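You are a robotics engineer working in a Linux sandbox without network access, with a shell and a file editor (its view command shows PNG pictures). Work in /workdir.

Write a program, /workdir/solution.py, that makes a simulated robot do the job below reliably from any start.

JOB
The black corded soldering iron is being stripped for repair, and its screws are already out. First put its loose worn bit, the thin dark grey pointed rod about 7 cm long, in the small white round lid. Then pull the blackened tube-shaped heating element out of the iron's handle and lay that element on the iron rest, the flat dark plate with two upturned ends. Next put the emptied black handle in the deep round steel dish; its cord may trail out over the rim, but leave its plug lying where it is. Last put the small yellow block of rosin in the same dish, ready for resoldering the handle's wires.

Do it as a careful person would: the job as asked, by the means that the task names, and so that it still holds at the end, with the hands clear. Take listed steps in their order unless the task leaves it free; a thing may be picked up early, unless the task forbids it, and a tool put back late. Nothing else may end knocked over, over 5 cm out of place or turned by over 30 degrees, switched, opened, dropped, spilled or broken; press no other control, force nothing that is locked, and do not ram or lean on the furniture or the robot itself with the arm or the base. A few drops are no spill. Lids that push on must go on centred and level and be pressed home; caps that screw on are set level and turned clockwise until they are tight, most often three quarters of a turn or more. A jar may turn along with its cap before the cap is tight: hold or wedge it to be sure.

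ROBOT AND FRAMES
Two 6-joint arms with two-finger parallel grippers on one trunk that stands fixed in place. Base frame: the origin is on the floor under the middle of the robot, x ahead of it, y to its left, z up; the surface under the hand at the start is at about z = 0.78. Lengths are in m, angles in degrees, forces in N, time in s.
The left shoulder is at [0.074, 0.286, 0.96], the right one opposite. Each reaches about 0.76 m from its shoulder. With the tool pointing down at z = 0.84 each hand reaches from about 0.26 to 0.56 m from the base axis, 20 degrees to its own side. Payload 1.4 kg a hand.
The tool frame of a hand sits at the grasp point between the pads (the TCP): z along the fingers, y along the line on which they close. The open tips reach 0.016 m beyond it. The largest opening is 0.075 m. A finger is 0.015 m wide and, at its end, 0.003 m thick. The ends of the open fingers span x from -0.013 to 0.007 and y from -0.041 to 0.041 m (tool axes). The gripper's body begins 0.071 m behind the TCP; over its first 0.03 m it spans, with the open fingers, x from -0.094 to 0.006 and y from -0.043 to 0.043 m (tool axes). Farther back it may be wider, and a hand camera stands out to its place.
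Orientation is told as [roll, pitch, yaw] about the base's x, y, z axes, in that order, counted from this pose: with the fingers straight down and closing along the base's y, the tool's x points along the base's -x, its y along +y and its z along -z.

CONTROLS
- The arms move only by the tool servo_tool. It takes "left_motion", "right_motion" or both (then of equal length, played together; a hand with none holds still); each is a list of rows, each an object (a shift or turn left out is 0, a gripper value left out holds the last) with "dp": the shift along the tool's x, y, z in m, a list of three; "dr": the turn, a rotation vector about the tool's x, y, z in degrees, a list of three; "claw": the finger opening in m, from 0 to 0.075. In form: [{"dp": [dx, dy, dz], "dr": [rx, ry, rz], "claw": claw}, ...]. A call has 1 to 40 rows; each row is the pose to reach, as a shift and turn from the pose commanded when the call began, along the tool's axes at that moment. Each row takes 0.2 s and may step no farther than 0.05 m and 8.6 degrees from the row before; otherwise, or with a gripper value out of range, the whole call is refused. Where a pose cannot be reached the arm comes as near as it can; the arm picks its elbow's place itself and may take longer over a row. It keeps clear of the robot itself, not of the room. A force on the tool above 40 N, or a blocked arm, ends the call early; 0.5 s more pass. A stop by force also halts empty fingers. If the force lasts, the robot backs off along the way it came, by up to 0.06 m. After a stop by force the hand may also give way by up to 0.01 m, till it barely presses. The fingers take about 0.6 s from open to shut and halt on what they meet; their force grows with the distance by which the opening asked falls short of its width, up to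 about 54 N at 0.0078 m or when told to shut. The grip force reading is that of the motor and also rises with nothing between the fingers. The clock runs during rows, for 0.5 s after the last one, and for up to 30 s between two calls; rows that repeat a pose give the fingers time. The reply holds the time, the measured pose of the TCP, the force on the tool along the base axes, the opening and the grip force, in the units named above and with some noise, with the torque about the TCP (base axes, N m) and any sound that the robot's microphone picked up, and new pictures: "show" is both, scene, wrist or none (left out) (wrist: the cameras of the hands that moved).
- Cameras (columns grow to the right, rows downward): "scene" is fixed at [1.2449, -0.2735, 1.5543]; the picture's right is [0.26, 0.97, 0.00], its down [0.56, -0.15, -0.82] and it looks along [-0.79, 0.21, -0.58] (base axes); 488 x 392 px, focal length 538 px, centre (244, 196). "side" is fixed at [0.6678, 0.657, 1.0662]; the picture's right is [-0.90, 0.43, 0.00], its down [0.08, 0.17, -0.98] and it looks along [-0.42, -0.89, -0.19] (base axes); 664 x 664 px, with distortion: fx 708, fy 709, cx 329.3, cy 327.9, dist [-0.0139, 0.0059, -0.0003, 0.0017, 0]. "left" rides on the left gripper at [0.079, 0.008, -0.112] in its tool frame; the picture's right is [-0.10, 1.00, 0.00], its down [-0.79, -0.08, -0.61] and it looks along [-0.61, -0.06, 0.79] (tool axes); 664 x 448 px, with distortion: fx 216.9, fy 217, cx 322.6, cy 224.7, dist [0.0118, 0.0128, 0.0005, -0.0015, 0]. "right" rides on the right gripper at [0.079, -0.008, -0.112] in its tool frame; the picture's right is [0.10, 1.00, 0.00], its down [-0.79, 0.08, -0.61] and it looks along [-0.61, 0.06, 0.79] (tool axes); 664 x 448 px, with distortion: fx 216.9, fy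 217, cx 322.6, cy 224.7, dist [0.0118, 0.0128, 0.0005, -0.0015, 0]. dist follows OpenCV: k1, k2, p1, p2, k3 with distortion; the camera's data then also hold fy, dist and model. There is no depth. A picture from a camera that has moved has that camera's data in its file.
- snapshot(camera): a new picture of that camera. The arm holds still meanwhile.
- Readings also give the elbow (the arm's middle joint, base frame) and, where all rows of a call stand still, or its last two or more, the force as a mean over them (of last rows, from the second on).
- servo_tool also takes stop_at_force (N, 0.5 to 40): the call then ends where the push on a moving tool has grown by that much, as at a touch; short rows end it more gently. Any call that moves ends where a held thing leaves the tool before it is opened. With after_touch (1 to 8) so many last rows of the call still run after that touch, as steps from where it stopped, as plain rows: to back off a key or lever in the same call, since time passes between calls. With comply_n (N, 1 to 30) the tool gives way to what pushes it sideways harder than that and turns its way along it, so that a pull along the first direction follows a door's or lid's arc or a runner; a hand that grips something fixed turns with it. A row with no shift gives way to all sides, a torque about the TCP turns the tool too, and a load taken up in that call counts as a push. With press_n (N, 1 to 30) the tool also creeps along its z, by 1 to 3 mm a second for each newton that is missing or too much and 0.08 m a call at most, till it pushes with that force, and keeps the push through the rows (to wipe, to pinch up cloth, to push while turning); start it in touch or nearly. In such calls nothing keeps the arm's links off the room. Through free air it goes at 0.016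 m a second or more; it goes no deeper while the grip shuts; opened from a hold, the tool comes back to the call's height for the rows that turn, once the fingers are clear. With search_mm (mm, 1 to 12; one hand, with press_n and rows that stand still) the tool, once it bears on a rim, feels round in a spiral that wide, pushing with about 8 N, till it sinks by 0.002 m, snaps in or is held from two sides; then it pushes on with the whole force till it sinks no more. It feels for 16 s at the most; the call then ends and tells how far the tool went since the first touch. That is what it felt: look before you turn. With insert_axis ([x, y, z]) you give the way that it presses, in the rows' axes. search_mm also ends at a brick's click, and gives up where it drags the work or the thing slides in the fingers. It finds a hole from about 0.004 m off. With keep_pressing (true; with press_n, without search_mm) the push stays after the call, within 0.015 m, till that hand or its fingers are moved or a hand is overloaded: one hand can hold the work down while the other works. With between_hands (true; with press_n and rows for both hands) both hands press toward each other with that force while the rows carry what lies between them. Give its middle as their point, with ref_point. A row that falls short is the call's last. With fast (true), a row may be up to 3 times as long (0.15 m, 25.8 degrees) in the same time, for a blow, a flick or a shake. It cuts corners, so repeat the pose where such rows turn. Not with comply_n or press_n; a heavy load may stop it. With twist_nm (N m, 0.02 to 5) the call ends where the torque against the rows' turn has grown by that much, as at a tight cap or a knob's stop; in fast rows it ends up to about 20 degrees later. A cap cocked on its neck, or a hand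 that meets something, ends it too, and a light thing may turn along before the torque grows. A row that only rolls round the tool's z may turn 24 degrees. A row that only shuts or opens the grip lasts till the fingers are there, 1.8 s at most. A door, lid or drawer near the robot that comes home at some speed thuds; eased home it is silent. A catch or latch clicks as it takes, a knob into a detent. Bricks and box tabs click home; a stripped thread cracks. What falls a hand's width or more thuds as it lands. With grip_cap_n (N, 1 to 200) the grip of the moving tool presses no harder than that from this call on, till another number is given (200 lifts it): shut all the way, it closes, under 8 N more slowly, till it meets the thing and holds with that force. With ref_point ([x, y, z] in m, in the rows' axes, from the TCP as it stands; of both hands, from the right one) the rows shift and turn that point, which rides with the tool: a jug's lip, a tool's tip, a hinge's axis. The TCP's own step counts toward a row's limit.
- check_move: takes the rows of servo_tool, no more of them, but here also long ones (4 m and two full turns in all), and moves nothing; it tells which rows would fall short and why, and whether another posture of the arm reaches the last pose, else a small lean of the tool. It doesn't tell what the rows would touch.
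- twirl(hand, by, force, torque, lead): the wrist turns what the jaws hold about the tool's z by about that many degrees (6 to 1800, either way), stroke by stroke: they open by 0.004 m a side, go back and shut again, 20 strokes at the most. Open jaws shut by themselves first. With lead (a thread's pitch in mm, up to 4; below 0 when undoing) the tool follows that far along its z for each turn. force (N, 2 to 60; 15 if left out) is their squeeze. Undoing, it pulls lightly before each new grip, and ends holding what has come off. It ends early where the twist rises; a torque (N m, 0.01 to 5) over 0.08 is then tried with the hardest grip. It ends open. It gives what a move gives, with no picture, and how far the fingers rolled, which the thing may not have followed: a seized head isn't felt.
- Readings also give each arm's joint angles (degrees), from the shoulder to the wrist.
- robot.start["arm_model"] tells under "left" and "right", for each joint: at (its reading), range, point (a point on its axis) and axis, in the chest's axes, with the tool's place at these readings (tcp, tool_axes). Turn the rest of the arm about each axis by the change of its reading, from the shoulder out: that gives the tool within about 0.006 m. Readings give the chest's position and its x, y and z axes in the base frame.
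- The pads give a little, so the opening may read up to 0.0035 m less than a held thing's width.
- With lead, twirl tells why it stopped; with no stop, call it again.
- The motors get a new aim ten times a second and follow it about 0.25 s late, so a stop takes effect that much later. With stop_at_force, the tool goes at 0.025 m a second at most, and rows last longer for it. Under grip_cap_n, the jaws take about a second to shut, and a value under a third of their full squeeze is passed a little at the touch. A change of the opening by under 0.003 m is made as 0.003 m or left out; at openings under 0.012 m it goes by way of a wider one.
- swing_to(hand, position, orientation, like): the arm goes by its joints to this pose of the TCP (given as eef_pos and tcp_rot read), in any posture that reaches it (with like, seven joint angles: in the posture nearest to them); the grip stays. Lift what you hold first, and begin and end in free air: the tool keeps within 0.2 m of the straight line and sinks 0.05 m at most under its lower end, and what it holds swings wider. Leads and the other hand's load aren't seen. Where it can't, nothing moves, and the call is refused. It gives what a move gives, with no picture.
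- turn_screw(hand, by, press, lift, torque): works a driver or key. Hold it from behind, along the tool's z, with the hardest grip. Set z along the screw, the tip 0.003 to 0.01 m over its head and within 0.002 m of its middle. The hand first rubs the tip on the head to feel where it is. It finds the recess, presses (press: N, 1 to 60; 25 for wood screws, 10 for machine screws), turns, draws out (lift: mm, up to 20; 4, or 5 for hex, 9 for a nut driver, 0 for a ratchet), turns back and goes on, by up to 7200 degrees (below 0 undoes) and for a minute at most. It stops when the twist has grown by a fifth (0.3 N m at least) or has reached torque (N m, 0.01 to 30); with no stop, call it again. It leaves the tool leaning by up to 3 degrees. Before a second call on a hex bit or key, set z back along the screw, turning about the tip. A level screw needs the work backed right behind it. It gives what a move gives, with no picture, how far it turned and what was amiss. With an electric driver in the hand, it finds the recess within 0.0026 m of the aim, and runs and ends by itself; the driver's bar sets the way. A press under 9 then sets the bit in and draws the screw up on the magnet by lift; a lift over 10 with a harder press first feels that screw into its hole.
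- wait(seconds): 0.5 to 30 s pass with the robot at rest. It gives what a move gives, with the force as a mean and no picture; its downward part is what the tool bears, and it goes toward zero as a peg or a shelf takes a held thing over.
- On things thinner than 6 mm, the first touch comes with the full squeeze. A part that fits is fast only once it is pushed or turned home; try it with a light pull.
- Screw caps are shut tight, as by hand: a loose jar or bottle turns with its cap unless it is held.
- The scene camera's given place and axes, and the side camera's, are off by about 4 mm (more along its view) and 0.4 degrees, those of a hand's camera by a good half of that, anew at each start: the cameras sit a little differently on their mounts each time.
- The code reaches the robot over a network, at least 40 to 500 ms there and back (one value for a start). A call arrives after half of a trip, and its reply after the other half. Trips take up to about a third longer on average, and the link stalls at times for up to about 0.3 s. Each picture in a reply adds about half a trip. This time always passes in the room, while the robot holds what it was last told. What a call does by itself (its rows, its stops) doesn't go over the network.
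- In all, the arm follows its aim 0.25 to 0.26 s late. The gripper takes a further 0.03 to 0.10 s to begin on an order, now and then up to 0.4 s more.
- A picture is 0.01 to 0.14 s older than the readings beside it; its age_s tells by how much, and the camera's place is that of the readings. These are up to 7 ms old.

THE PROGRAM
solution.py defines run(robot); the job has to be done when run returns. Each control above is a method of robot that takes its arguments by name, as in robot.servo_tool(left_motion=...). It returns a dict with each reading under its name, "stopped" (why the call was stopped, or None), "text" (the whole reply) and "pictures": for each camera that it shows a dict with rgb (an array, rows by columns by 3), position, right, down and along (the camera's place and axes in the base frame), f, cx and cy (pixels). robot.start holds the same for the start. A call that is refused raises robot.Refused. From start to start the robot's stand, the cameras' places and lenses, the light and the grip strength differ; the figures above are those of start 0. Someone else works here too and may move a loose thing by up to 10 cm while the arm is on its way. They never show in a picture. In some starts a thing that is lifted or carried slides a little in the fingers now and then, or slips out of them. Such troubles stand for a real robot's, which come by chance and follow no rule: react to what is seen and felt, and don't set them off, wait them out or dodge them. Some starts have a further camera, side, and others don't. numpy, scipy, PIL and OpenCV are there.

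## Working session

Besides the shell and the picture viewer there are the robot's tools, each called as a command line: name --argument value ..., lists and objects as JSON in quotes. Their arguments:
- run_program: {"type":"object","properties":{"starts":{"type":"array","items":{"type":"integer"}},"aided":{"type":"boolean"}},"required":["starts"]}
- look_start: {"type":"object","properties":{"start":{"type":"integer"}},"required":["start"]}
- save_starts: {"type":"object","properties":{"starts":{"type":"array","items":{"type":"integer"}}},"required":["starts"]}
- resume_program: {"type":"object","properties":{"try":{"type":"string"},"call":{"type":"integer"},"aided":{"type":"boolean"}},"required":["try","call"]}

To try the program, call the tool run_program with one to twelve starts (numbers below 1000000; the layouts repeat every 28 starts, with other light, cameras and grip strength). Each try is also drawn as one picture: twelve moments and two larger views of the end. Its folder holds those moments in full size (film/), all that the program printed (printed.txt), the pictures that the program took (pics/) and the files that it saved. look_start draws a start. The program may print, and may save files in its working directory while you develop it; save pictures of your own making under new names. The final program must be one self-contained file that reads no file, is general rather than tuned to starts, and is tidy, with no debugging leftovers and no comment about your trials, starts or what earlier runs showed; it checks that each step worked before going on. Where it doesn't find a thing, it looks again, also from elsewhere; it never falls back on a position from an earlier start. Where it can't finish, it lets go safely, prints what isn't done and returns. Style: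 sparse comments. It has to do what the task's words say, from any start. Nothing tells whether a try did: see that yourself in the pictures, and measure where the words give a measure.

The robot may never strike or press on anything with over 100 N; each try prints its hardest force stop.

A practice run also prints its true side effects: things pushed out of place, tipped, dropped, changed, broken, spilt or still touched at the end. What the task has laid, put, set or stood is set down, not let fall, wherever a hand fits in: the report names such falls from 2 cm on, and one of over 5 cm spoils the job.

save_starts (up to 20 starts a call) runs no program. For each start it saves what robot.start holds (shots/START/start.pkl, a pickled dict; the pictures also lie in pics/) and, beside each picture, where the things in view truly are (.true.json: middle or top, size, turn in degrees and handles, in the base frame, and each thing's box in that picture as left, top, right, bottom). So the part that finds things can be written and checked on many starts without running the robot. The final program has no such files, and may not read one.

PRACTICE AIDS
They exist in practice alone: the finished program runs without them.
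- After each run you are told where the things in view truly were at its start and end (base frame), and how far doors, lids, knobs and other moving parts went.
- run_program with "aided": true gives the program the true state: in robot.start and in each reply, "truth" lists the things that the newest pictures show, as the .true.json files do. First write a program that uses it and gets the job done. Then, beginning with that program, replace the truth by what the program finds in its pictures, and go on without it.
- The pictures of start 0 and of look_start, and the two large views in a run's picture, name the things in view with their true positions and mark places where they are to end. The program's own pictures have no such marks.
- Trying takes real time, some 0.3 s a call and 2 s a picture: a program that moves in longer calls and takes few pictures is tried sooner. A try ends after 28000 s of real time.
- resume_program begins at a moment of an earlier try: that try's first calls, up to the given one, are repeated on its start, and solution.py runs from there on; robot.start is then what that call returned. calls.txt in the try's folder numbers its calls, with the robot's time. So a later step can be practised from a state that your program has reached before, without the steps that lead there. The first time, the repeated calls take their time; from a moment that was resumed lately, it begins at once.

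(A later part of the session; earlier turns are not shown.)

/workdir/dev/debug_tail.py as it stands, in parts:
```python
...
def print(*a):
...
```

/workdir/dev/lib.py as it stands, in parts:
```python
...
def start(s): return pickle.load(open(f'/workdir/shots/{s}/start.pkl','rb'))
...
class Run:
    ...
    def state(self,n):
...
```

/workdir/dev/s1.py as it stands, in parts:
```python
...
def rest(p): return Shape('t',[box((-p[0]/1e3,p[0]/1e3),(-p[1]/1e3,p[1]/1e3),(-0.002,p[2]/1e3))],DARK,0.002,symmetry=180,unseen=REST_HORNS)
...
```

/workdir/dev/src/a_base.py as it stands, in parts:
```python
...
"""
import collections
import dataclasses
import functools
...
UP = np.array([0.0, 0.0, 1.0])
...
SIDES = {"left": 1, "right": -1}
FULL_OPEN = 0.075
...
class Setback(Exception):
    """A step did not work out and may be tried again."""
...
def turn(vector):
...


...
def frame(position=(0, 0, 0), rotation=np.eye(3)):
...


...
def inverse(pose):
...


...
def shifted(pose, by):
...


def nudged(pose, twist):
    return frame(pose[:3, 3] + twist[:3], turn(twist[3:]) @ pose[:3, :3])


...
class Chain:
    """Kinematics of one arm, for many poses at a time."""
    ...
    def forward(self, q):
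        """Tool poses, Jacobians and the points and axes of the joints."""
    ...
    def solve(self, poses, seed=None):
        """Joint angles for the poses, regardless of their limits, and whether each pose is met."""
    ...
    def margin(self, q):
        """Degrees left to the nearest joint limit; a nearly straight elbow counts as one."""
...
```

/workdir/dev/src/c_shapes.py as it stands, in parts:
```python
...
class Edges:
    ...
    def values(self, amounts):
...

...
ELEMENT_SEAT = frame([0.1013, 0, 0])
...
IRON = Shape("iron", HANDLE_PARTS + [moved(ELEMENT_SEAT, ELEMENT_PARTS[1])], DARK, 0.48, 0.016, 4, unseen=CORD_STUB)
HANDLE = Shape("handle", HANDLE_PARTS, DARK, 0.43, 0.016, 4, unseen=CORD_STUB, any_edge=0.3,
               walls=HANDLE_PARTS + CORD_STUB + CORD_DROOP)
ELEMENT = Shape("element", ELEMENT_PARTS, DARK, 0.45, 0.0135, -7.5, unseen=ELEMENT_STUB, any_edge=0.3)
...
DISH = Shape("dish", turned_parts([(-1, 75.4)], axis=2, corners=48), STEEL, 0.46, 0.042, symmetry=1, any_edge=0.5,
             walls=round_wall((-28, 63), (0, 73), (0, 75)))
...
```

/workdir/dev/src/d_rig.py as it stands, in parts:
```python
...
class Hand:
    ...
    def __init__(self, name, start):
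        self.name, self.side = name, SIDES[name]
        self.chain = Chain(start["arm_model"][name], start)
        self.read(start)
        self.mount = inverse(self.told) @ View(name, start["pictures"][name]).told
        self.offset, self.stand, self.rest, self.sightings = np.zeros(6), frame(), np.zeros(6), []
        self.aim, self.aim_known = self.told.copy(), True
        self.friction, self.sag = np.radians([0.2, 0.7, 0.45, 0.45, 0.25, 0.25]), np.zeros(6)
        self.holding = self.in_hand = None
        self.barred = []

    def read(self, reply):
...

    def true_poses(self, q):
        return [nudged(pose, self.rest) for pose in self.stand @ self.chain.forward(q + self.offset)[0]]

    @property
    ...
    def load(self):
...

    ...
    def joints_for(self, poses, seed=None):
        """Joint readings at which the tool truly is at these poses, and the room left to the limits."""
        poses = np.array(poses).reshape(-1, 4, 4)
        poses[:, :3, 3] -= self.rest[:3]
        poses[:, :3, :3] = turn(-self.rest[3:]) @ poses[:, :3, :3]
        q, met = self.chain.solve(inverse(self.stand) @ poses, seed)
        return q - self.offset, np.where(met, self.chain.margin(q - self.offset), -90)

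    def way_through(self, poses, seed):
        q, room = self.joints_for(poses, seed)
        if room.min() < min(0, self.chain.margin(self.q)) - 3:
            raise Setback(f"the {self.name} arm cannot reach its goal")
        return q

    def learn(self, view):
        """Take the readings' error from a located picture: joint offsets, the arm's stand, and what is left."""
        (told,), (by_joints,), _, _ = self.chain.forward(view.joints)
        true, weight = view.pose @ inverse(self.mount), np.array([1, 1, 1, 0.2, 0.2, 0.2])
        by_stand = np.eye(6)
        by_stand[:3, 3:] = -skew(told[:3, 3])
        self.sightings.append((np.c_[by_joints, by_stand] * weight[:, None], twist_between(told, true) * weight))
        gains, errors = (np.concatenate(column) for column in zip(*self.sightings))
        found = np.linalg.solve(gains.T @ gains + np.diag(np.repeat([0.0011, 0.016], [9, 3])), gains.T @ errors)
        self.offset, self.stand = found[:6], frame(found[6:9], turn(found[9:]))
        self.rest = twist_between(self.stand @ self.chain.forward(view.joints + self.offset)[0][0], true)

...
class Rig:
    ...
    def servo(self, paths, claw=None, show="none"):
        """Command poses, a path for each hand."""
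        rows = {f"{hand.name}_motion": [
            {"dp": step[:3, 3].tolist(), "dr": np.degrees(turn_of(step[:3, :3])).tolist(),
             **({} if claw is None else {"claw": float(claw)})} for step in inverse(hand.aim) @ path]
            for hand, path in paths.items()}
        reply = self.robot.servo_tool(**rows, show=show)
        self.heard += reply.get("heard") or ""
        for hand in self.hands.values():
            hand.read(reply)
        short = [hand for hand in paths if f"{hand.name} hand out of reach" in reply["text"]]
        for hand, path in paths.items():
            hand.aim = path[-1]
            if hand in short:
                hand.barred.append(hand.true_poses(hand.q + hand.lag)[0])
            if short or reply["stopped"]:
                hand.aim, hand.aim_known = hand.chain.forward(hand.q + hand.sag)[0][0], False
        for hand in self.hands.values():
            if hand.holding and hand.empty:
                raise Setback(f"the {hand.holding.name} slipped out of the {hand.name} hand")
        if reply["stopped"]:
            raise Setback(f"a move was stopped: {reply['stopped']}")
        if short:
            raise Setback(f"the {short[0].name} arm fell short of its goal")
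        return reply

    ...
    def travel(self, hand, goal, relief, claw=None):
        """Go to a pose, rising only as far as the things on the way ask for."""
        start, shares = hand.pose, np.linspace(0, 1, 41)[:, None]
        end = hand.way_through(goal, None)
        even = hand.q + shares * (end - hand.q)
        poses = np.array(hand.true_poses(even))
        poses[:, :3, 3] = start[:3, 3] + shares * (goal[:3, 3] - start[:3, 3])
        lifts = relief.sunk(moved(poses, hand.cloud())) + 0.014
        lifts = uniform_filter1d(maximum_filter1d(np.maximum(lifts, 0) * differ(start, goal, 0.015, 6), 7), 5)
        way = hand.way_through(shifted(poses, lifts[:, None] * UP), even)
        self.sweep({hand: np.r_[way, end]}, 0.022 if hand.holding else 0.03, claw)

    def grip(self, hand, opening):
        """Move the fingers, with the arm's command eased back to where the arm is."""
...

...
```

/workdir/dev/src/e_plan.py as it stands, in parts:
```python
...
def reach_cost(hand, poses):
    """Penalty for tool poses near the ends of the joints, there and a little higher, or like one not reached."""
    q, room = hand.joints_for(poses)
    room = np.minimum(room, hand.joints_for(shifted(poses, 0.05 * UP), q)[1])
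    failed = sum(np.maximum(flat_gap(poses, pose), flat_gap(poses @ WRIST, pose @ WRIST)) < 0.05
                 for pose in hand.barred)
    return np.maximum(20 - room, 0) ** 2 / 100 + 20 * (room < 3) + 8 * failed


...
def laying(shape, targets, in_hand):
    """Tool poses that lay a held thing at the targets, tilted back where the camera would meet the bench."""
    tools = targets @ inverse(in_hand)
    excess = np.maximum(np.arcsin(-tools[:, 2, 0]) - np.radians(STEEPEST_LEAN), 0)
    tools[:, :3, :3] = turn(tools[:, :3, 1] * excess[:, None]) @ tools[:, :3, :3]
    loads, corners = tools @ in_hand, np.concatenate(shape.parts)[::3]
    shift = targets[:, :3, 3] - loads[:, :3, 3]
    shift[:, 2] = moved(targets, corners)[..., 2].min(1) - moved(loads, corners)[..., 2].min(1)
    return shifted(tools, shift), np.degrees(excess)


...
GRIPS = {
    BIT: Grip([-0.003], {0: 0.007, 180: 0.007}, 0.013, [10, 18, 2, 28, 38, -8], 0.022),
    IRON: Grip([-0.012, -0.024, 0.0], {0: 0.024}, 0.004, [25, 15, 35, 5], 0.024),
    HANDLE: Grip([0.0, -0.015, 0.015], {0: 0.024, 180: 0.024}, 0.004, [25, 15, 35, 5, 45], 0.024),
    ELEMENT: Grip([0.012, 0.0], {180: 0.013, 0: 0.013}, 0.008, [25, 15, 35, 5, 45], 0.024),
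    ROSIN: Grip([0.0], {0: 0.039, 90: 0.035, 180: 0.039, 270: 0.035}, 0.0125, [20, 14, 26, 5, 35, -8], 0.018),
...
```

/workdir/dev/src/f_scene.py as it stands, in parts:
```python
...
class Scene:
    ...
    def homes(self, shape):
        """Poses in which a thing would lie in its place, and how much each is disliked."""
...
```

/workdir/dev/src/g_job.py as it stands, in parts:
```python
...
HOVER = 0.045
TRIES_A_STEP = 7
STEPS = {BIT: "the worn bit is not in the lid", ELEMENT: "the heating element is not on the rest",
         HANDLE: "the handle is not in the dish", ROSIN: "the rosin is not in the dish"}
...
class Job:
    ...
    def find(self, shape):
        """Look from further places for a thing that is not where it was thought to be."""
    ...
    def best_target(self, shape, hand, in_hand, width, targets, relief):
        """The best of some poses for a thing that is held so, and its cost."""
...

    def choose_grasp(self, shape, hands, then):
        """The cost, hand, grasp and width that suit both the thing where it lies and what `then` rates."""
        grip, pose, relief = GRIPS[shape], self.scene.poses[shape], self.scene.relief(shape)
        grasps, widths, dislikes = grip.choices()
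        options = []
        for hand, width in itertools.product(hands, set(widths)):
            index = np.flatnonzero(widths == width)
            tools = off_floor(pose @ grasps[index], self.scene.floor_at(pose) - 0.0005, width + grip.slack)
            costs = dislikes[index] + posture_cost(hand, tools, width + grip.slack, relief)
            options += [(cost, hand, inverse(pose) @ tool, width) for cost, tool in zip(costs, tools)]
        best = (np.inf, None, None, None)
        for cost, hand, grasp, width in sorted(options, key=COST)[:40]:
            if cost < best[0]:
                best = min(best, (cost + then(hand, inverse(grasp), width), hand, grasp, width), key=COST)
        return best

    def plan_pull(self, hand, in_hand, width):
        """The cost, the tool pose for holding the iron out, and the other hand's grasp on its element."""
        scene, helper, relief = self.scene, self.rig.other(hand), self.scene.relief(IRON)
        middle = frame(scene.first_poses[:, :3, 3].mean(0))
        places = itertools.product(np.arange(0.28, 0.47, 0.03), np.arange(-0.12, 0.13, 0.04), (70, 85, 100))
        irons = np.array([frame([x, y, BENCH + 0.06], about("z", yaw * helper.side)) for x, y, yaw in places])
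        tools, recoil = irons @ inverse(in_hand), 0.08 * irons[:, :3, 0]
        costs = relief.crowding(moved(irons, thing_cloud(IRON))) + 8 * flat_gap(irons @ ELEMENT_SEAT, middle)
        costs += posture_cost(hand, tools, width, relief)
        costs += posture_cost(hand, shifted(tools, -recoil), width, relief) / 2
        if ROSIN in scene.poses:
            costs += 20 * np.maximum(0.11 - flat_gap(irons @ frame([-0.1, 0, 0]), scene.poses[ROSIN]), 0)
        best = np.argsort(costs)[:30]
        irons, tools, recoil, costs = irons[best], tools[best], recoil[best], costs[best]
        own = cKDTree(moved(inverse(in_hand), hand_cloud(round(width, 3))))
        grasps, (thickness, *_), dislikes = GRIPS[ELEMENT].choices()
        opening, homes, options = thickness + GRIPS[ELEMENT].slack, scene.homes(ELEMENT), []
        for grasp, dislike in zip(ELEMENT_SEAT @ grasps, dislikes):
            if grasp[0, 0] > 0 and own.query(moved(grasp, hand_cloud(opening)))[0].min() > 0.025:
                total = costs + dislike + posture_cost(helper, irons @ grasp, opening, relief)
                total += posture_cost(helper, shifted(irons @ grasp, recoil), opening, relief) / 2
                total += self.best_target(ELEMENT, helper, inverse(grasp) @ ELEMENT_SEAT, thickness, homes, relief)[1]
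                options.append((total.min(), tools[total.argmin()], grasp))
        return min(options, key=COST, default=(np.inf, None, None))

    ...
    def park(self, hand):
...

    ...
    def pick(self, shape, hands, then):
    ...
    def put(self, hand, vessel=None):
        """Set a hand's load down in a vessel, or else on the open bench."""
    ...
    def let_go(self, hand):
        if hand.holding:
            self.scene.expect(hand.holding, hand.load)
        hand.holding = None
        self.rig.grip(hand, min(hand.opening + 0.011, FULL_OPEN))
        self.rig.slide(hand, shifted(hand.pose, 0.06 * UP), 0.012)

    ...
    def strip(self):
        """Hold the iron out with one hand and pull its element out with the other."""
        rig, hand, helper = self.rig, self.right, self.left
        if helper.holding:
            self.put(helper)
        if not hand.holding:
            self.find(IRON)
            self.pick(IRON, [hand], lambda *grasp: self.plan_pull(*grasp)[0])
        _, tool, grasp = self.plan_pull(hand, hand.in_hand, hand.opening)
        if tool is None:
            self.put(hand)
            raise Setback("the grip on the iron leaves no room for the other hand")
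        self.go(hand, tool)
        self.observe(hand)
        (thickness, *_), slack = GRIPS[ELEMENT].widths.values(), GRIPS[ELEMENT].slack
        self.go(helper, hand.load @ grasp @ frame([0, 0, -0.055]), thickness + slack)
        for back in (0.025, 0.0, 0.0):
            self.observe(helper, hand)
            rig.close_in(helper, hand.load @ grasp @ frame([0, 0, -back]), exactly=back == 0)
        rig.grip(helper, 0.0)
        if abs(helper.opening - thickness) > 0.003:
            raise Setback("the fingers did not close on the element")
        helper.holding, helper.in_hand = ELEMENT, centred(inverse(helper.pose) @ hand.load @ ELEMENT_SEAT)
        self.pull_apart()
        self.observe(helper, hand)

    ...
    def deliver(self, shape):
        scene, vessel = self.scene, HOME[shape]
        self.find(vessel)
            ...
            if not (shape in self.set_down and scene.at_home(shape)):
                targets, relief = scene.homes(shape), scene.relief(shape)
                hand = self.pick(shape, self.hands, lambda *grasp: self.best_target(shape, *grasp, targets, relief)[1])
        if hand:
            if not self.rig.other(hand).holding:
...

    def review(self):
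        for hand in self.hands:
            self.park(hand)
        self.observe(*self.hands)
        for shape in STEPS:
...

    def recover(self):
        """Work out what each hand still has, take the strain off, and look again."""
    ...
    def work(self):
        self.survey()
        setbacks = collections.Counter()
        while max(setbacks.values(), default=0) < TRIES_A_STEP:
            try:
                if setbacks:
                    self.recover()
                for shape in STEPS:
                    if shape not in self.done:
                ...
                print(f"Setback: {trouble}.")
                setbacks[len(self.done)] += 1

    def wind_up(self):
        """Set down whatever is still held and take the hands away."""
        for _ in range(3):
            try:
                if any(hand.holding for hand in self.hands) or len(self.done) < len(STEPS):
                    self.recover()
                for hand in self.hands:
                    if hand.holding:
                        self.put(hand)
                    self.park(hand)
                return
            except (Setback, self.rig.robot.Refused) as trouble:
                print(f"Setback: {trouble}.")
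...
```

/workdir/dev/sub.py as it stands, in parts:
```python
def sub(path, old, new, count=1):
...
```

View /workdir/runs/014_start808/film.png

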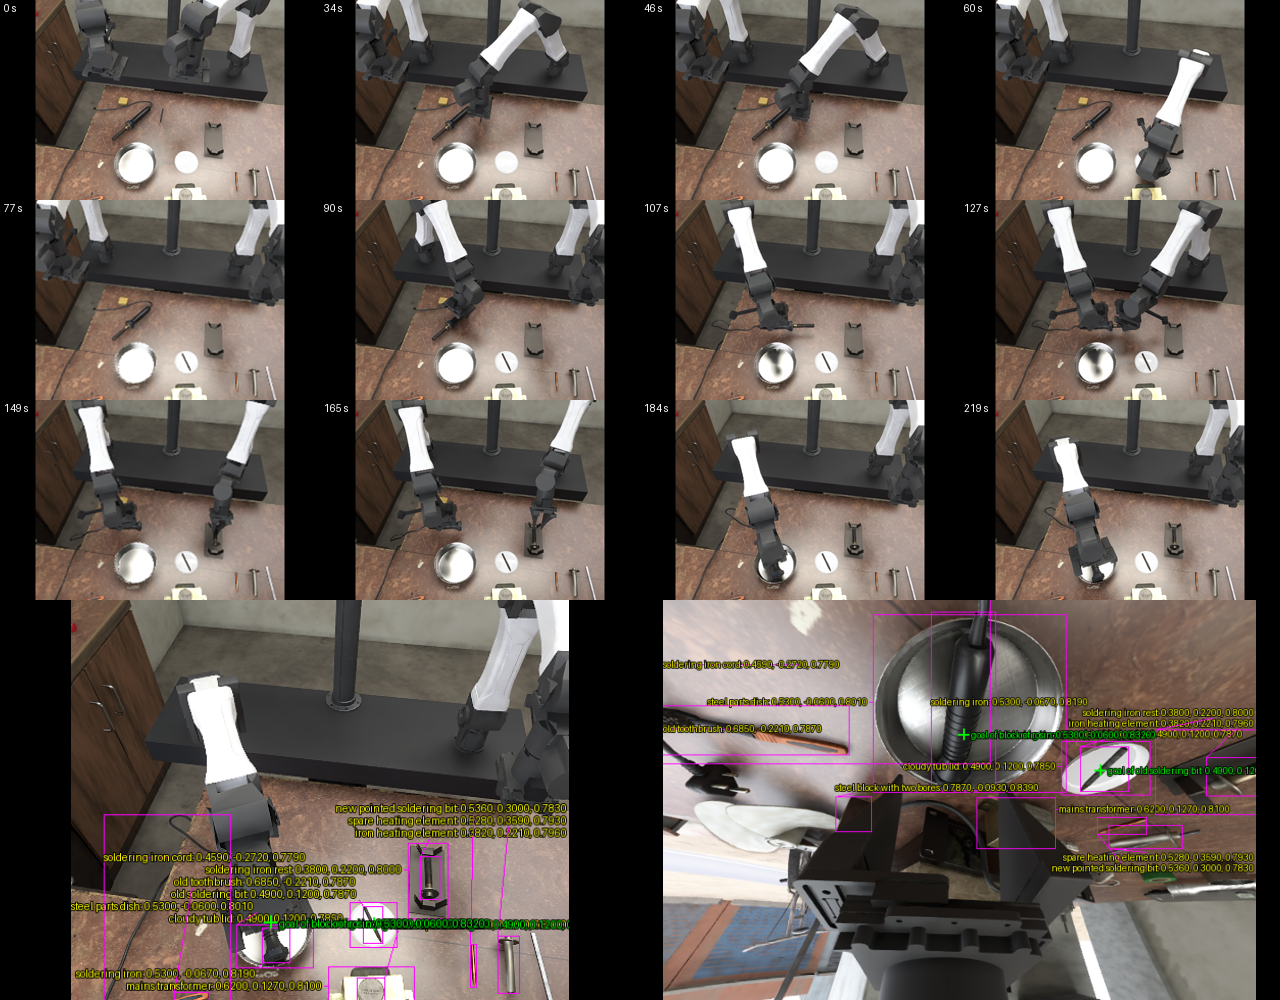

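View /workdir/runs/014_start202/film.png

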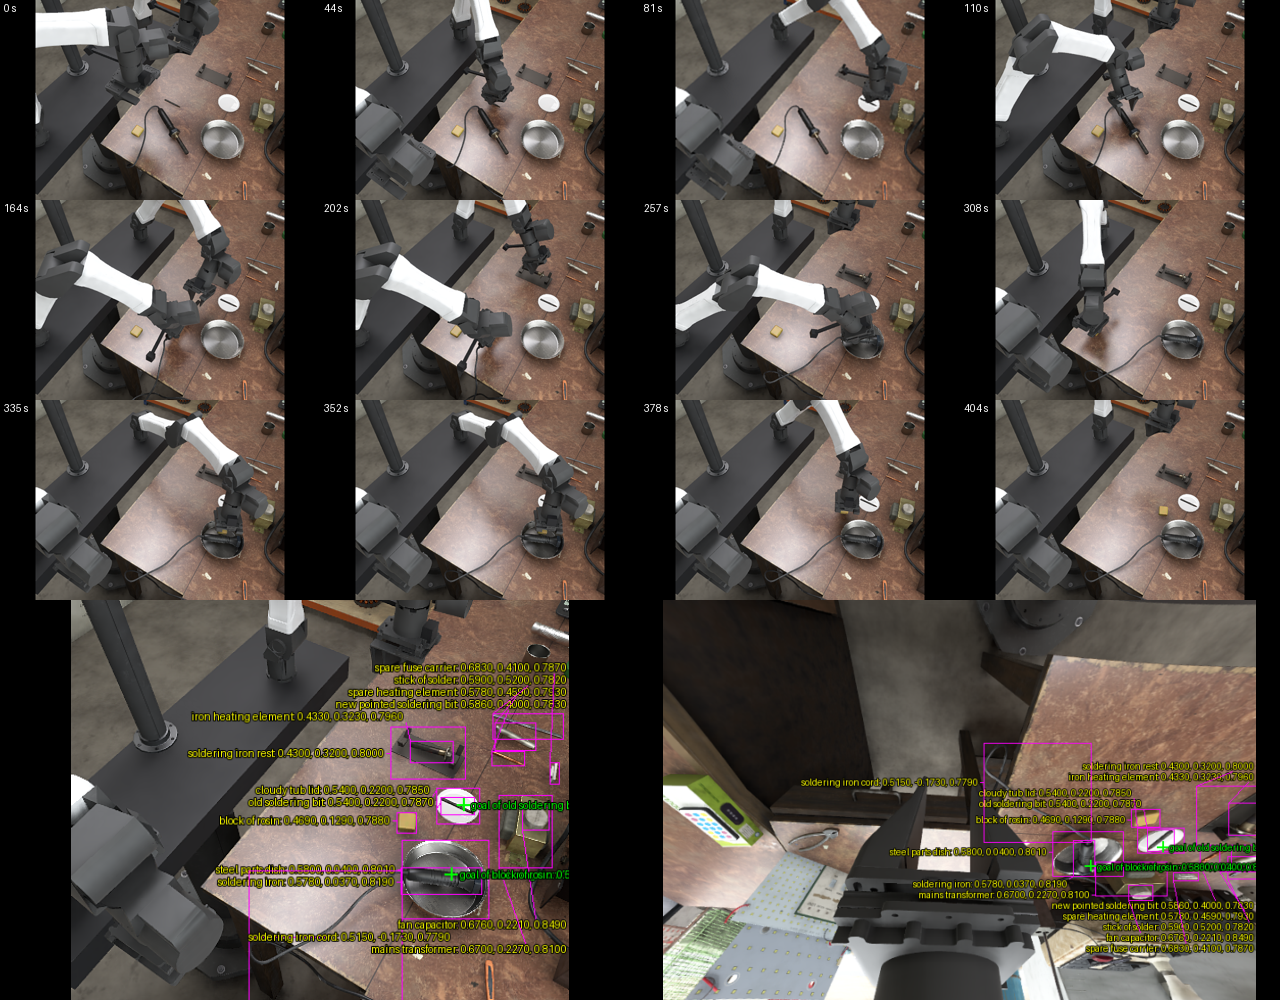

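```bash
cd /workdir; cat > solution.py <<'EOF'
import pickle
def run(robot):
    s = {k: v for k, v in robot.start.items() if k != 'pictures'}
    pickle.dump(s, open('state.pkl', 'wb'))
    for k, v in s.items():
        if 'joint' in k or 'pos' in k or 'rot' in k or 'width' in k: print(k, v)
    print('arm_model' in s)
EOF
python3 - <<'EOF'
exec(open('/workdir/dev/lib.py').read())
s=start(0)
for h in SIDES: print(h,s['arm_model'][h]['range'])
EOF
```

```text
left [[-148.0, 173.0], [-88.0, 118.0], [0.0, 0.0], [2.0, 175.0], [-88.0, 88.0], [2.0, 178.0], [-118.0, 118.0]]
right [[-148.0, 173.0], [-88.0, 118.0], [0.0, 0.0], [2.0, 175.0], [-88.0, 88.0], [2.0, 178.0], [-118.0, 118.0]]
```

resume_program --try "014_start808" --call 134

```text
start 808: the program ran to its end; ended at 195 s after 0 calls; force stops 0; side effects: soldering iron is still touched; picture: runs/015_start808/film.png
truly, at the start (base frame, m): old soldering bit middle [0.296, 0.0, 0.783], turned -90.0 degrees; cloudy tub lid middle [0.49, 0.12, 0.785], turned -90.0 degrees; soldering iron middle [0.325, -0.091, 0.796], turned 58.0 degrees; steel parts dish middle [0.53, -0.06, 0.801], turned -90.0 degrees; block of rosin middle [0.25, -0.18, 0.788], turned -90.0 degrees; iron heating element middle [0.411, -0.144, 0.803], turned 58.0 degrees; soldering iron cord middle [0.418, -0.249, 0.773]; soldering iron rest middle [0.38, 0.22, 0.8], turned -90.0 degrees; fan capacitor middle [0.626, 0.121, 0.849], turned -90.0 degrees; new pointed soldering bit middle [0.536, 0.3, 0.783], turned -90.0 degrees; mains transformer middle [0.62, 0.127, 0.81], turned -79.0 degrees; spare heating element middle [0.528, 0.359, 0.793], turned 60.0 degrees
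truly, at the end (base frame, m): old soldering bit middle [0.49, 0.12, 0.787], turned -60.0 degrees; cloudy tub lid middle [0.49, 0.12, 0.785], turned -90.0 degrees; soldering iron middle [0.528, -0.068, 0.823], turned 120.0 degrees; steel parts dish middle [0.53, -0.06, 0.801], turned -90.0 degrees; block of rosin middle [0.248, -0.182, 0.788], turned -90.0 degrees; soldering iron cord middle [0.459, -0.272, 0.78]; iron heating element middle [0.382, 0.221, 0.796], turned -90.0 degrees; old toothbrush middle [0.685, -0.221, 0.787], turned -68.0 degrees; fan capacitor middle [0.626, 0.121, 0.849], turned -90.0 degrees; soldering iron rest middle [0.38, 0.22, 0.8], turned -90.0 degrees; mains transformer middle [0.62, 0.127, 0.81], turned -79.0 degrees; stiff test lead middle [0.735, 0.037, 0.935]; steel block with two bores middle [0.787, -0.093, 0.839], turned -90.0 degrees; spare heating element middle [0.528, 0.359, 0.793], turned 60.0 degrees; new pointed soldering bit middle [0.536, 0.3, 0.783], turned -90.0 degrees; stick of solder middle [0.54, 0.42, 0.782], turned -84.0 degrees
truly, parts that move: amplifier treble knob turns from -135 (shut) to 135 (open) degrees: -0 at the start, -0 to -0 on the way, -0 at the end; amplifier bass knob turns from -135 (shut) to 135 (open) degrees: -0 at the start, -0 to -0 on the way, -0 at the end
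left_eef_pos [0.2921, 0.3216, 0.9794]
left_tcp_rot [1.0, 0.0, -1.1]
left_grip_width 0.0244
left_joint angles [-3.7, 0.9, 0.0, 103.8, 75.2, 91.0, -4.8]
right_eef_pos [0.5068, -0.0765, 0.8306]
right_tcp_rot [-0.7, -8.3, 31.4]
right_grip_width 0.024
right_joint angles [27.0, 63.3, 0.0, 41.3, 67.0, 90.1, -4.3]
right joints allow a turn about the tool's z of [120.0, -110.0]
chest position [0.0, 0.0001, 0.96]
True
```

resume_program --try "014_start202" --call 199

```text
start 202: the program ran to its end; ended at 356 s after 0 calls; force stops 0; side effects: rosin block is still touched; picture: runs/016_start202/film.png
truly, at the start (base frame, m): old soldering bit middle [0.346, 0.1, 0.783], turned -90.0 degrees; cloudy tub lid middle [0.54, 0.22, 0.785], turned -90.0 degrees; soldering iron middle [0.375, 0.009, 0.796], turned 58.0 degrees; steel parts dish middle [0.58, 0.04, 0.801], turned -90.0 degrees; block of rosin middle [0.3, -0.08, 0.788], turned -90.0 degrees; iron heating element middle [0.461, -0.044, 0.803], turned 58.0 degrees; soldering iron rest middle [0.43, 0.32, 0.8], turned -90.0 degrees; soldering iron cord middle [0.468, -0.149, 0.773]; fan capacitor middle [0.676, 0.221, 0.849], turned -90.0 degrees; new pointed soldering bit middle [0.586, 0.4, 0.783], turned -90.0 degrees; mains transformer middle [0.67, 0.227, 0.81], turned -79.0 degrees
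truly, at the end (base frame, m): old soldering bit middle [0.54, 0.22, 0.787], turned -90.0 degrees; cloudy tub lid middle [0.54, 0.22, 0.785], turned -90.0 degrees; soldering iron middle [0.578, 0.037, 0.819], turned 116.0 degrees; steel parts dish middle [0.58, 0.04, 0.801], turned -90.0 degrees; block of rosin middle [0.564, 0.076, 0.82], turned -66.0 degrees; fan capacitor middle [0.676, 0.221, 0.849], turned -90.0 degrees; mains transformer middle [0.67, 0.227, 0.81], turned -79.0 degrees; stiff test lead middle [0.786, 0.137, 0.935]; stiff test lead middle [0.794, 0.144, 0.921]; soldering iron cord middle [0.515, -0.173, 0.779]; old toothbrush middle [0.735, -0.121, 0.787], turned -68.0 degrees; iron heating element middle [0.433, 0.323, 0.796], turned -88.0 degrees; soldering iron rest middle [0.43, 0.32, 0.8], turned -90.0 degrees; steel block with two bores middle [0.837, 0.007, 0.839], turned -90.0 degrees; fuse carrier middle [0.814, 0.186, 0.939], turned -90.0 degrees; test board main switch middle [0.848, 0.186, 0.938], turned to -8.0 degrees (shut -8.0, open 8.0)
truly, parts that move: amplifier treble knob turns from -135 (shut) to 135 (open) degrees: -0 at the start, -0 to -0 on the way, -0 at the end; amplifier bass knob turns from -135 (shut) to 135 (open) degrees: -0 at the start, -0 to -0 on the way, -0 at the end; test board main switch turns from -8 (shut) to 8 (open) degrees: -8 at the start, -8 to -8 on the way, -8 at the end
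left_eef_pos [0.566, 0.0684, 0.8385]
left_tcp_rot [3.3, -22.4, -69.0]
left_grip_width 0.0338
left_joint angles [23.6, 64.4, 0.0, 38.2, 58.8, 76.7, -42.6]
right_eef_pos [0.2934, -0.3185, 0.9843]
right_tcp_rot [0.7, -0.2, 0.3]
right_grip_width 0.035
right_joint angles [-4.2, 1.1, 0.0, 102.5, 76.3, 89.3, -4.5]
left joints allow a turn about the tool's z of [70.0, -30.0]
right joints allow a turn about the tool's z of [130.0, -120.0]
chest position [-0.0001, -0.0001, 0.9599]
True
```

```bash
cd /workdir; cat > dev/q4.py <<'EOF'
exec(open('/workdir/dev/lib.py').read())
np.set_printoptions(precision=1)
for tag,h in (('015_start808','right'),('016_start202','left')):
    s=pickle.load(open(f'/workdir/runs/{tag}/state.pkl','rb'))
    ch=Chain(s['arm_model'][h],s)
    q=np.radians(s[h+'_joint angles'])[Chain.JOINTS]
    p=ch.forward(q)[0][0]
    for dz in (-0.02,0,0.02,0.04,0.05,0.06,0.07,0.08):
        qq,met=ch.solve(shifted(p,dz*UP),q)
        print(tag,dz,np.degrees(qq[0]),met,ch.margin(qq))
EOF
python3 dev/q4.py; grep -h "rot=" runs/011_start{24,28,32}/debug.txt runs/013_start25/debug.txt | awk '/pos=\[ ?5[0-9][0-9]/' | cut -c1-120 | awk 'NR%5==0' | head -40; grep -h GRASP runs/011_start*/debug.txt | sort | awk '{print $2,$3,$4,$5,$6,$7,$8,$9,$10,$11}' 
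```

```text
015_start808 -0.02 [27.  63.7 45.  62.9 90.1 -4.3] [ True] [23.]
015_start808 0 [27.  63.3 41.3 67.  90.1 -4.3] [ True] [19.3]
015_start808 0.02 [27.  63.6 36.2 71.8 90.1 -4.3] [ True] [14.2]
015_start808 0.04 [27.  65.2 28.4 78.  90.1 -4.3] [ True] [6.4]
015_start808 0.05 [27.  67.7 21.2 82.7 90.1 -4.3] [ True] [-0.8]
015_start808 0.06 [27.  75.6  3.  93.1 90.1 -4.3] [False] [-19.]
015_start808 0.07 [27.  68.  16.2 87.3 90.1 -4.3] [False] [-5.8]
015_start808 0.08 [27.  74.3  1.4 96.  90.1 -4.3] [False] [-20.6]
016_start202 -0.02 [ 23.6  64.6  42.4  54.4  76.7 -42.6] [ True] [20.4]
016_start202 0 [ 23.6  64.4  38.2  58.8  76.7 -42.6] [ True] [16.2]
016_start202 0.02 [ 23.6  65.2  32.1  64.1  76.7 -42.6] [ True] [10.1]
016_start202 0.04 [ 23.6  68.7  20.4  72.2  76.7 -42.6] [ True] [-1.6]
016_start202 0.05 [ 23.6  64.3  27.5  69.7  76.7 -42.6] [False] [5.5]
016_start202 0.06 [ 23.6  59.7  34.8  67.   76.7 -42.6] [False] [12.8]
016_start202 0.07 [ 23.6  57.9  36.3  67.1  76.7 -42.6] [False] [14.3]
016_start202 0.08 [ 23.6  76.8  -4.4  89.   76.7 -42.6] [False] [-26.4]
   [129] t=185.6 right rows=1 pos=[507.9 -73.3 831.4] rot=[-0.8, -14.1, 31.7] F=[12.4, 5.6, -1.0] w=24.0  miss=[-1.1 -0.
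   [137] t=192.9 right rows=3 pos=[509.1 -72.8 827.2] rot=[-0.7, -14.3, 31.7] F=[-2.3, -0.5, -1.1] w=34.9 
   [174] t=248.0 left rows=4 pos=[514.5 -25.  819.1] rot=[1.6, -31.8, -67.3] F=[0.3, -0.9, 1.9] w=34.0  miss=[ 0.1 -0.5 
   [182] t=254.6 left rows=2 pos=[515.4 -27.4 813.9] rot=[1.7, -32.3, -67.2] F=[5.8, -3.0, 6.0] w=34.0  miss=[ 1.5 -2.  
   [132] t=231.7 right rows=2 pos=[519.4 -70.7 862. ] rot=[3.7, -16.8, 25.9] F=[8.0, 2.9, 0.4] w=24.0  miss=[ 0.3  0.6 -
   [143] t=245.7 right rows=1 pos=[518.  -67.  826.6] rot=[3.4, -17.1, 26.6] F=[0.8, 0.4, 3.1] w=24.0  miss=[0.6 0.1 1.4
   [178] t=310.3 left rows=10 pos=[509.5 -26.2 852.3] rot=[-1.6, -31.2, -57.4] F=[4.5, -4.1, -0.8] w=34.1  miss=[ 0.3  0
   [189] t=324.1 left rows=2 pos=[509.7 -29.9 814.8] rot=[-1.0, -32.2, -58.1] F=[-0.3, 0.0, 1.5] w=34.1  miss=[ 1.4 -0.7
   [194] t=332.0 left rows=10 pos=[512.1 -29.1 870.4] rot=[-1.0, -32.1, -57.9] F=[-5.8, 3.7, -3.2] w=45.1  miss=[ 0.9  0
   [129] t=211.1 right rows=1 pos=[504.9 -73.4 831.8] rot=[2.9, -11.4, 25.5] F=[3.2, 1.6, -0.7] w=24.1  miss=[ 0.  -0.3 
   [137] t=220.0 right rows=3 pos=[506.  -72.9 827.6] rot=[3.1, -13.1, 25.1] F=[-4.4, -1.6, -0.5] w=35.0 
   [175] t=282.3 left rows=3 pos=[510.3 -27.1 814. ] rot=[-0.7, -29.8, -58.9] F=[3.5, -1.9, 2.2] w=34.2  miss=[ 0.1 -1.2
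   [58] t=128.1 left rows=19 pos=[533.8 116.8 827.7] rot=[-1.8, -20.6, 4.6] F=[-7.2, 2.2, 0.3] w=5.3  miss=[0.3 1.5 0.9]
   [72] t=145.0 left rows=1 pos=[534.1 112.7 805.2] rot=[-1.0, -20.9, 4.0] F=[-7.6, 3.2, 2.1] w=5.3  miss=[0.5 0.1 1.4]
   [155] t=296.2 right rows=4 pos=[557.6 -79.  849.8] rot=[-0.4, -30.8, 31.2] F=[7.6, 2.3, -1.5] w=24.1  miss=[-3.2 -0.5
   [166] t=310.6 right rows=1 pos=[561.2 -80.3 821.1] rot=[-0.4, -32.5, 31.1] F=[1.1, -0.2, 2.3] w=24.1  miss=[0.6 1.3 1
   [197] t=370.8 left rows=2 pos=[559.3 -32.1 855.7] rot=[0.5, -34.3, -57.1] F=[8.3, -5.2, 0.9] w=34.0  miss=[ 2.  -2.5 
   [208] t=384.9 left rows=1 pos=[556.2 -29.5 820.8] rot=[-0.2, -33.3, -56.3] F=[-1.7, 0.5, 0.2] w=34.0  miss=[-0.7  0.1
bit 0.14 left [-7. 0. 12.8] [ 3.1 0. -9.5]
bit 0.14 left [-7. 0. 12.8] [ 3.1 0. -9.5]
bit 0.14 left [-7. 0. 12.8] [ 3.1 0. -9.5]
bit 0.14 left [-7. 0. 12.8] [ 3.1 -0. -9.5]
bit 0.14 left [-7. 0. 12.8] [ 3.1 -0. -9.5]
bit 0.14 left [-7. 0. 12.8] [ 3.1 -0. -9.5]
bit 0.14 left [-7. 0. 12.8] [ 3.1 -0. -9.5]
bit 0.14 left [-7. 0. 12.8] [ 3.1 -0. -9.5]
bit 0.14 left [-7. 0. 12.8] [ 3.1 -0. -9.5]
bit 0.14 left [-7. 0. 12.8] [ 3.1 -0. -9.5]
bit 0.14 left [-7. -0. 12.8] [ 3.1 0. -9.5]
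bit 0.14 left [-7. -0. 12.8] [ 3.1 -0. -9.5]
bit 0.14 left [-7. -0. 12.8] [ 3.1 -0. -9.5]
bit 0.55 left [-3.5 0. 13. ] [ 0.3 0.
bit 0.55 left [-3.5 0. 13. ] [ 0.3 0.
bit 0.55 left [-3.5 -0. 13. ] [ 0.3 0.
bit 21.49 left [-5.3 0. 12.8] [ 1.7 -0. -9.8]
iron 0.67 right [-26.3 0. 3.3] [ 5.7 0. -8.2]
iron 0.67 right [-26.3 -0. 3.3] [ 5.7 0. -8.2]
iron 0.68 right [-26.3 0. 3.3] [ 5.7 0. -8.2]
iron 0.68 right [-26.3 0. 3.3] [ 5.7 -0. -8.2]
iron 0.68 right [-26.3 -0. 3.3] [ 5.7 0. -8.2]
iron 0.69 right [-26.3 0. 3.3] [ 5.7 -0. -8.2]
iron 0.7 right [-26.3 0. 3.3] [ 5.7 -0. -8.2]
iron 0.74 right [-26.3 0. 3.3] [ 5.7 0. -8.2]
iron 0.74 right [-26.3 -0. 3.3] [ 5.7 0. -8.2]
iron 2.14 right [-25. 0. 3.9] [ 2.6 -0. -9.7]
iron 2.16 right [-25. 0. 3.9] [ 2.6 -0. -9.7]
iron 3.22 right [-13. -0. 3.9] [ 2.6 -0. -9.7]
rosin 0.92 left [ 0. 5.5 11.2] [-0. -4.4 -9.
rosin 1.12 left [ 0. 5.5 11.2] [-0. -4.4 -9.
rosin 1.15 left [ 0. 5.5 11.2] [-0. -4.4 -9.
rosin 1.3 left [-0. 5.5 11.2] [-0. -4.4 -9. ]
rosin 1.6 left [ 0. 5.5 11.2] [-0. -4.4 -9.
rosin 1.73 left [ 0. 7.2 10.2] [-0. -5.7 -8.2]
rosin 1.75 left [ 0. 5.5 11.2] [-0. -4.4 -9.
rosin 1.77 left [ 0. 7.2 10.2] [-0. -5.7 -8.2]
rosin 3.23 left [ 0. 7.2 10.2] [-0. -5.7 -8.2]
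rosin 3.26 left [ 0. 7.2 10.2] [-0. -5.7 -8.2]
rosin 3.31 left [ 0. 4.3 11.7] [-0. -3.4 -9.4]
rosin 3.63 left [ 0. 7.2 10.2] [-0. -5.7 -8.2]
```

```bash
cd /workdir; cp -r dev/src dev/src_014; python3 - <<'EOF'
exec(open('dev/sub.py').read())
sub('d_rig.py','''    def way_through(self, poses, seed):
        q, room = self.joints_for(poses, seed)
        if room.min() < min(0, self.chain.margin(self.q)) - 3:
            raise Setback(f"the {self.name} arm cannot reach its goal")
        return q
''','''    def way_through(self, poses, seed):
        """Joint readings along poses, with the tool leaning outwards where the arm is too short for them."""
        poses = np.reshape(poses, (-1, 4, 4))
        across = np.cross(poses[:, :3, 3] - self.chain.points[0], UP)
        across /= np.linalg.norm(across, axis=1, keepdims=True)
        ways = []
        for lean in np.arange(0, 16, 0.5):
            q, room = self.joints_for(tilted(poses, across * np.radians(lean)), seed)
            ways.append((q, room, np.minimum(room, 6) - 0.3 * lean))
            if room.min() > 6:
                break
        q, room, worth = map(np.array, zip(*ways))
        best = worth.argmax(0), np.arange(len(poses))
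        if room[best].min() < min(0, self.chain.margin(self.q)) - 3:
            raise Setback(f"the {self.name} arm cannot reach its goal")
        return q[best]
''')
sub('d_rig.py','''        poses = np.array(poses).reshape(-1, 4, 4)
        poses[:, :3, 3] -= self.rest[:3]
        poses[:, :3, :3] = turn(-self.rest[3:]) @ poses[:, :3, :3]
        q, met''','''        poses = nudged(np.reshape(poses, (-1, 4, 4)), -self.rest)
        q, met''')
sub('d_rig.py','''        return [nudged(pose, self.rest) for pose in self.stand @ self.chain.forward(q + self.offset)[0]]
''','''        return nudged(self.stand @ self.chain.forward(q + self.offset)[0], self.rest)
''')
sub('d_rig.py','''        poses = np.array(hand.true_poses(even))
''','''        poses = hand.true_poses(even)
''')
sub('a_base.py','''def nudged(pose, twist):
    return frame(pose[:3, 3] + twist[:3], turn(twist[3:]) @ pose[:3, :3])
''','''def tilted(pose, by):
    pose = pose.copy()
    pose[..., :3, :3] = turn(by) @ pose[..., :3, :3]
    return pose


def nudged(pose, twist):
    return tilted(shifted(pose, twist[:3]), twist[3:])
''')
sub('e_plan.py','''    tools[:, :3, :3] = turn(tools[:, :3, 1] * excess[:, None]) @ tools[:, :3, :3]
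''','''    tools = tilted(tools, tools[:, :3, 1] * excess[:, None])
''')
sub('e_plan.py','''    room = np.minimum(room, hand.joints_for(shifted(poses, 0.05 * UP), q)[1])
''','''    higher = np.maximum(hand.joints_for(shifted(poses, 0.05 * UP), q)[1], 0)
''')
sub('e_plan.py','''np.maximum(20 - room, 0) ** 2 / 100 + 20''','''np.maximum(20 - np.minimum(room, higher), 0) ** 2 / 100 + 20''')
# fingers
sub('d_rig.py','''        self.barred = []
''','''        self.shut, self.barred = False, []
''')
sub('d_rig.py','''            hand.aim = path[-1]
            if hand in short:''','''            hand.aim, hand.shut = path[-1], hand.shut if claw is None else claw == 0
            if hand in short:''')
sub('g_job.py','''        self.rig.grip(hand, min(hand.opening + 0.011, FULL_OPEN))
''','''        if hand.shut:
            self.rig.grip(hand, min(hand.opening + 0.011, FULL_OPEN))
''')
# iron grasp also suits the dish
sub('g_job.py','''        rig, hand, helper = self.rig, self.right, self.left
        if helper.holding:
            self.put(helper)
        if not hand.holding:
            self.find(IRON)
            self.pick(IRON, [hand], lambda *grasp: self.plan_pull(*grasp)[0])
''','''        rig, hand, helper = self.rig, self.right, self.left
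        if helper.holding:
            self.put(helper)
        if not hand.holding:
            self.find(DISH)
            self.find(IRON)
            laying_cost = self.laying_cost(HANDLE, IRON)
            self.pick(IRON, [hand], lambda *grasp: self.plan_pull(*grasp)[0] + laying_cost(*grasp))
''')
sub('g_job.py','''                targets, relief = scene.homes(shape), scene.relief(shape)
                hand = self.pick(shape, self.hands, lambda *grasp: self.best_target(shape, *grasp, targets, relief)[1])
''','''                hand = self.pick(shape, self.hands, self.laying_cost(shape, shape))
''')
sub('g_job.py','''    def choose_grasp(self, shape, hands, then):''','''    def laying_cost(self, shape, lifted):
        """A function that rates a grasp by how well it lets a thing be laid in its place."""
        targets, relief = self.scene.homes(shape), self.scene.relief(lifted)
        return lambda *grasp: self.best_target(shape, *grasp, targets, relief)[1]

    def choose_grasp(self, shape, hands, then):''')
sub('g_job.py','''        opening, homes, options = thickness + GRIPS[ELEMENT].slack, scene.homes(ELEMENT), []
''','''        opening, laying_cost, options = thickness + GRIPS[ELEMENT].slack, self.laying_cost(ELEMENT, IRON), []
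''')
sub('g_job.py','''self.best_target(ELEMENT, helper, inverse(grasp) @ ELEMENT_SEAT, thickness, homes, relief)[1]''','''laying_cost(helper, inverse(grasp) @ ELEMENT_SEAT, thickness)''')
# afresh
sub('g_job.py','''        setbacks = collections.Counter()
        while max(setbacks.values(), default=0) < TRIES_A_STEP:
            try:
                if setbacks:
                    self.recover()
''','''        setbacks = []
        while sum(step == len(self.done) for step, _ in setbacks) < TRIES_A_STEP:
            try:
                if setbacks:
                    self.recover()
                    if setbacks.count(setbacks[-1]) % 3 == 0:
                        self.withdraw()
''')
sub('g_job.py','''                setbacks[len(self.done)] += 1

    def wind_up(self):
        """Set down whatever is still held and take the hands away."""
        for _ in range(3):
            try:
                if any(hand.holding for hand in self.hands) or len(self.done) < len(STEPS):
                    self.recover()
                for hand in self.hands:
                    if hand.holding:
                        self.put(hand)
                    self.park(hand)
                return
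''','''                setbacks.append((len(self.done), str(trouble)))

    def wind_up(self):
        for _ in range(3):
            try:
                if len(self.done) < len(STEPS):
                    self.recover()
                return self.withdraw()
''')
sub('g_job.py','''    def review(self):
        for hand in self.hands:
            self.park(hand)
''','''    def withdraw(self):
        """Set down whatever is held and take the hands away."""
        for hand in sorted(self.hands, key=lambda hand: bool(hand.holding)):
            if hand.holding:
                self.put(hand)
            self.park(hand)

    def review(self):
        self.withdraw()
''')
sub('g_job.py','TRIES_A_STEP = 7','TRIES_A_STEP = 8')
sub('a_base.py','import collections\n','')
EOF
cat dev/t2.py
```

```text
exec(open('/workdir/dev/lib.py').read())
class Fake: pass
for s in range(4):
    r=Fake(); r.start=start(s)
    job=Job(r); rig=job.rig; V=[rig.view_of(c,p) for c,p in r.start['pictures'].items()]
    rig.map_bench(V); sc=job.scene; sc.take_in(V)
    def show(t): return f'{t[:3,3]} yaw {np.degrees(np.arctan2(-t[0,1],t[1,1])):.0f} lean {np.degrees(np.arcsin(-t[2,0])):.0f} roll {np.degrees(np.arcsin(t[2,1])):.0f}'
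    def plan(shape):
        t0=time.time()
        targets,relief=sc.homes(shape),sc.relief(shape)
        then=lambda h,i,w: job.best_target(shape,h,i,w,targets,relief)[1]
        c,h,g,w=job.choose_grasp(shape,job.hands,then)
        tg,c2=job.best_target(shape,h,inverse(g),w,targets,relief)
        print(s,shape.name,h.name,round(c,2),round(c2,2),show(sc.poses[shape]@g),'->',show(tg@g),round(time.time()-t0,1))
        sc.poses[shape]=tg
    plan(BIT)
    t0=time.time()
    c,h,g,w=job.choose_grasp(IRON,[job.right],lambda *g: job.plan_pull(*g)[0])
    c2,tool,g2=job.plan_pull(h,inverse(g),w)
    print('  iron',round(c,2),round(c2,2),show(sc.poses[IRON]@g),'->',show(tool),'| helper',show(tool@inverse(g)@g2),round(time.time()-t0,1))
    sc.poses.pop(IRON)
    tg,c2=job.best_target(ELEMENT,job.left,inverse(g2)@ELEMENT_SEAT,0.013,sc.homes(ELEMENT),sc.relief()); print('  element',round(c2,2),show(tg@inverse(ELEMENT_SEAT)@g2))
    tg,c2=job.best_target(HANDLE,job.right,inverse(g),0.024,sc.free_spots(HANDLE,tool@inverse(g)),sc.relief()); print('  aside',round(c2,2),show(tg@g))
    tg,c2=job.best_target(HANDLE,job.right,inverse(g),0.024,sc.homes(HANDLE),sc.relief()); print('  handle',round(c2,2),show(tg@g),job.right.joints_for(tg@g)[1])
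    sc.poses[HANDLE]=tg
    ROSIN0=sc.poses[ROSIN]; plan(ROSIN); print([sc.at_home(x) for x in (BIT,HANDLE,ROSIN)])
```

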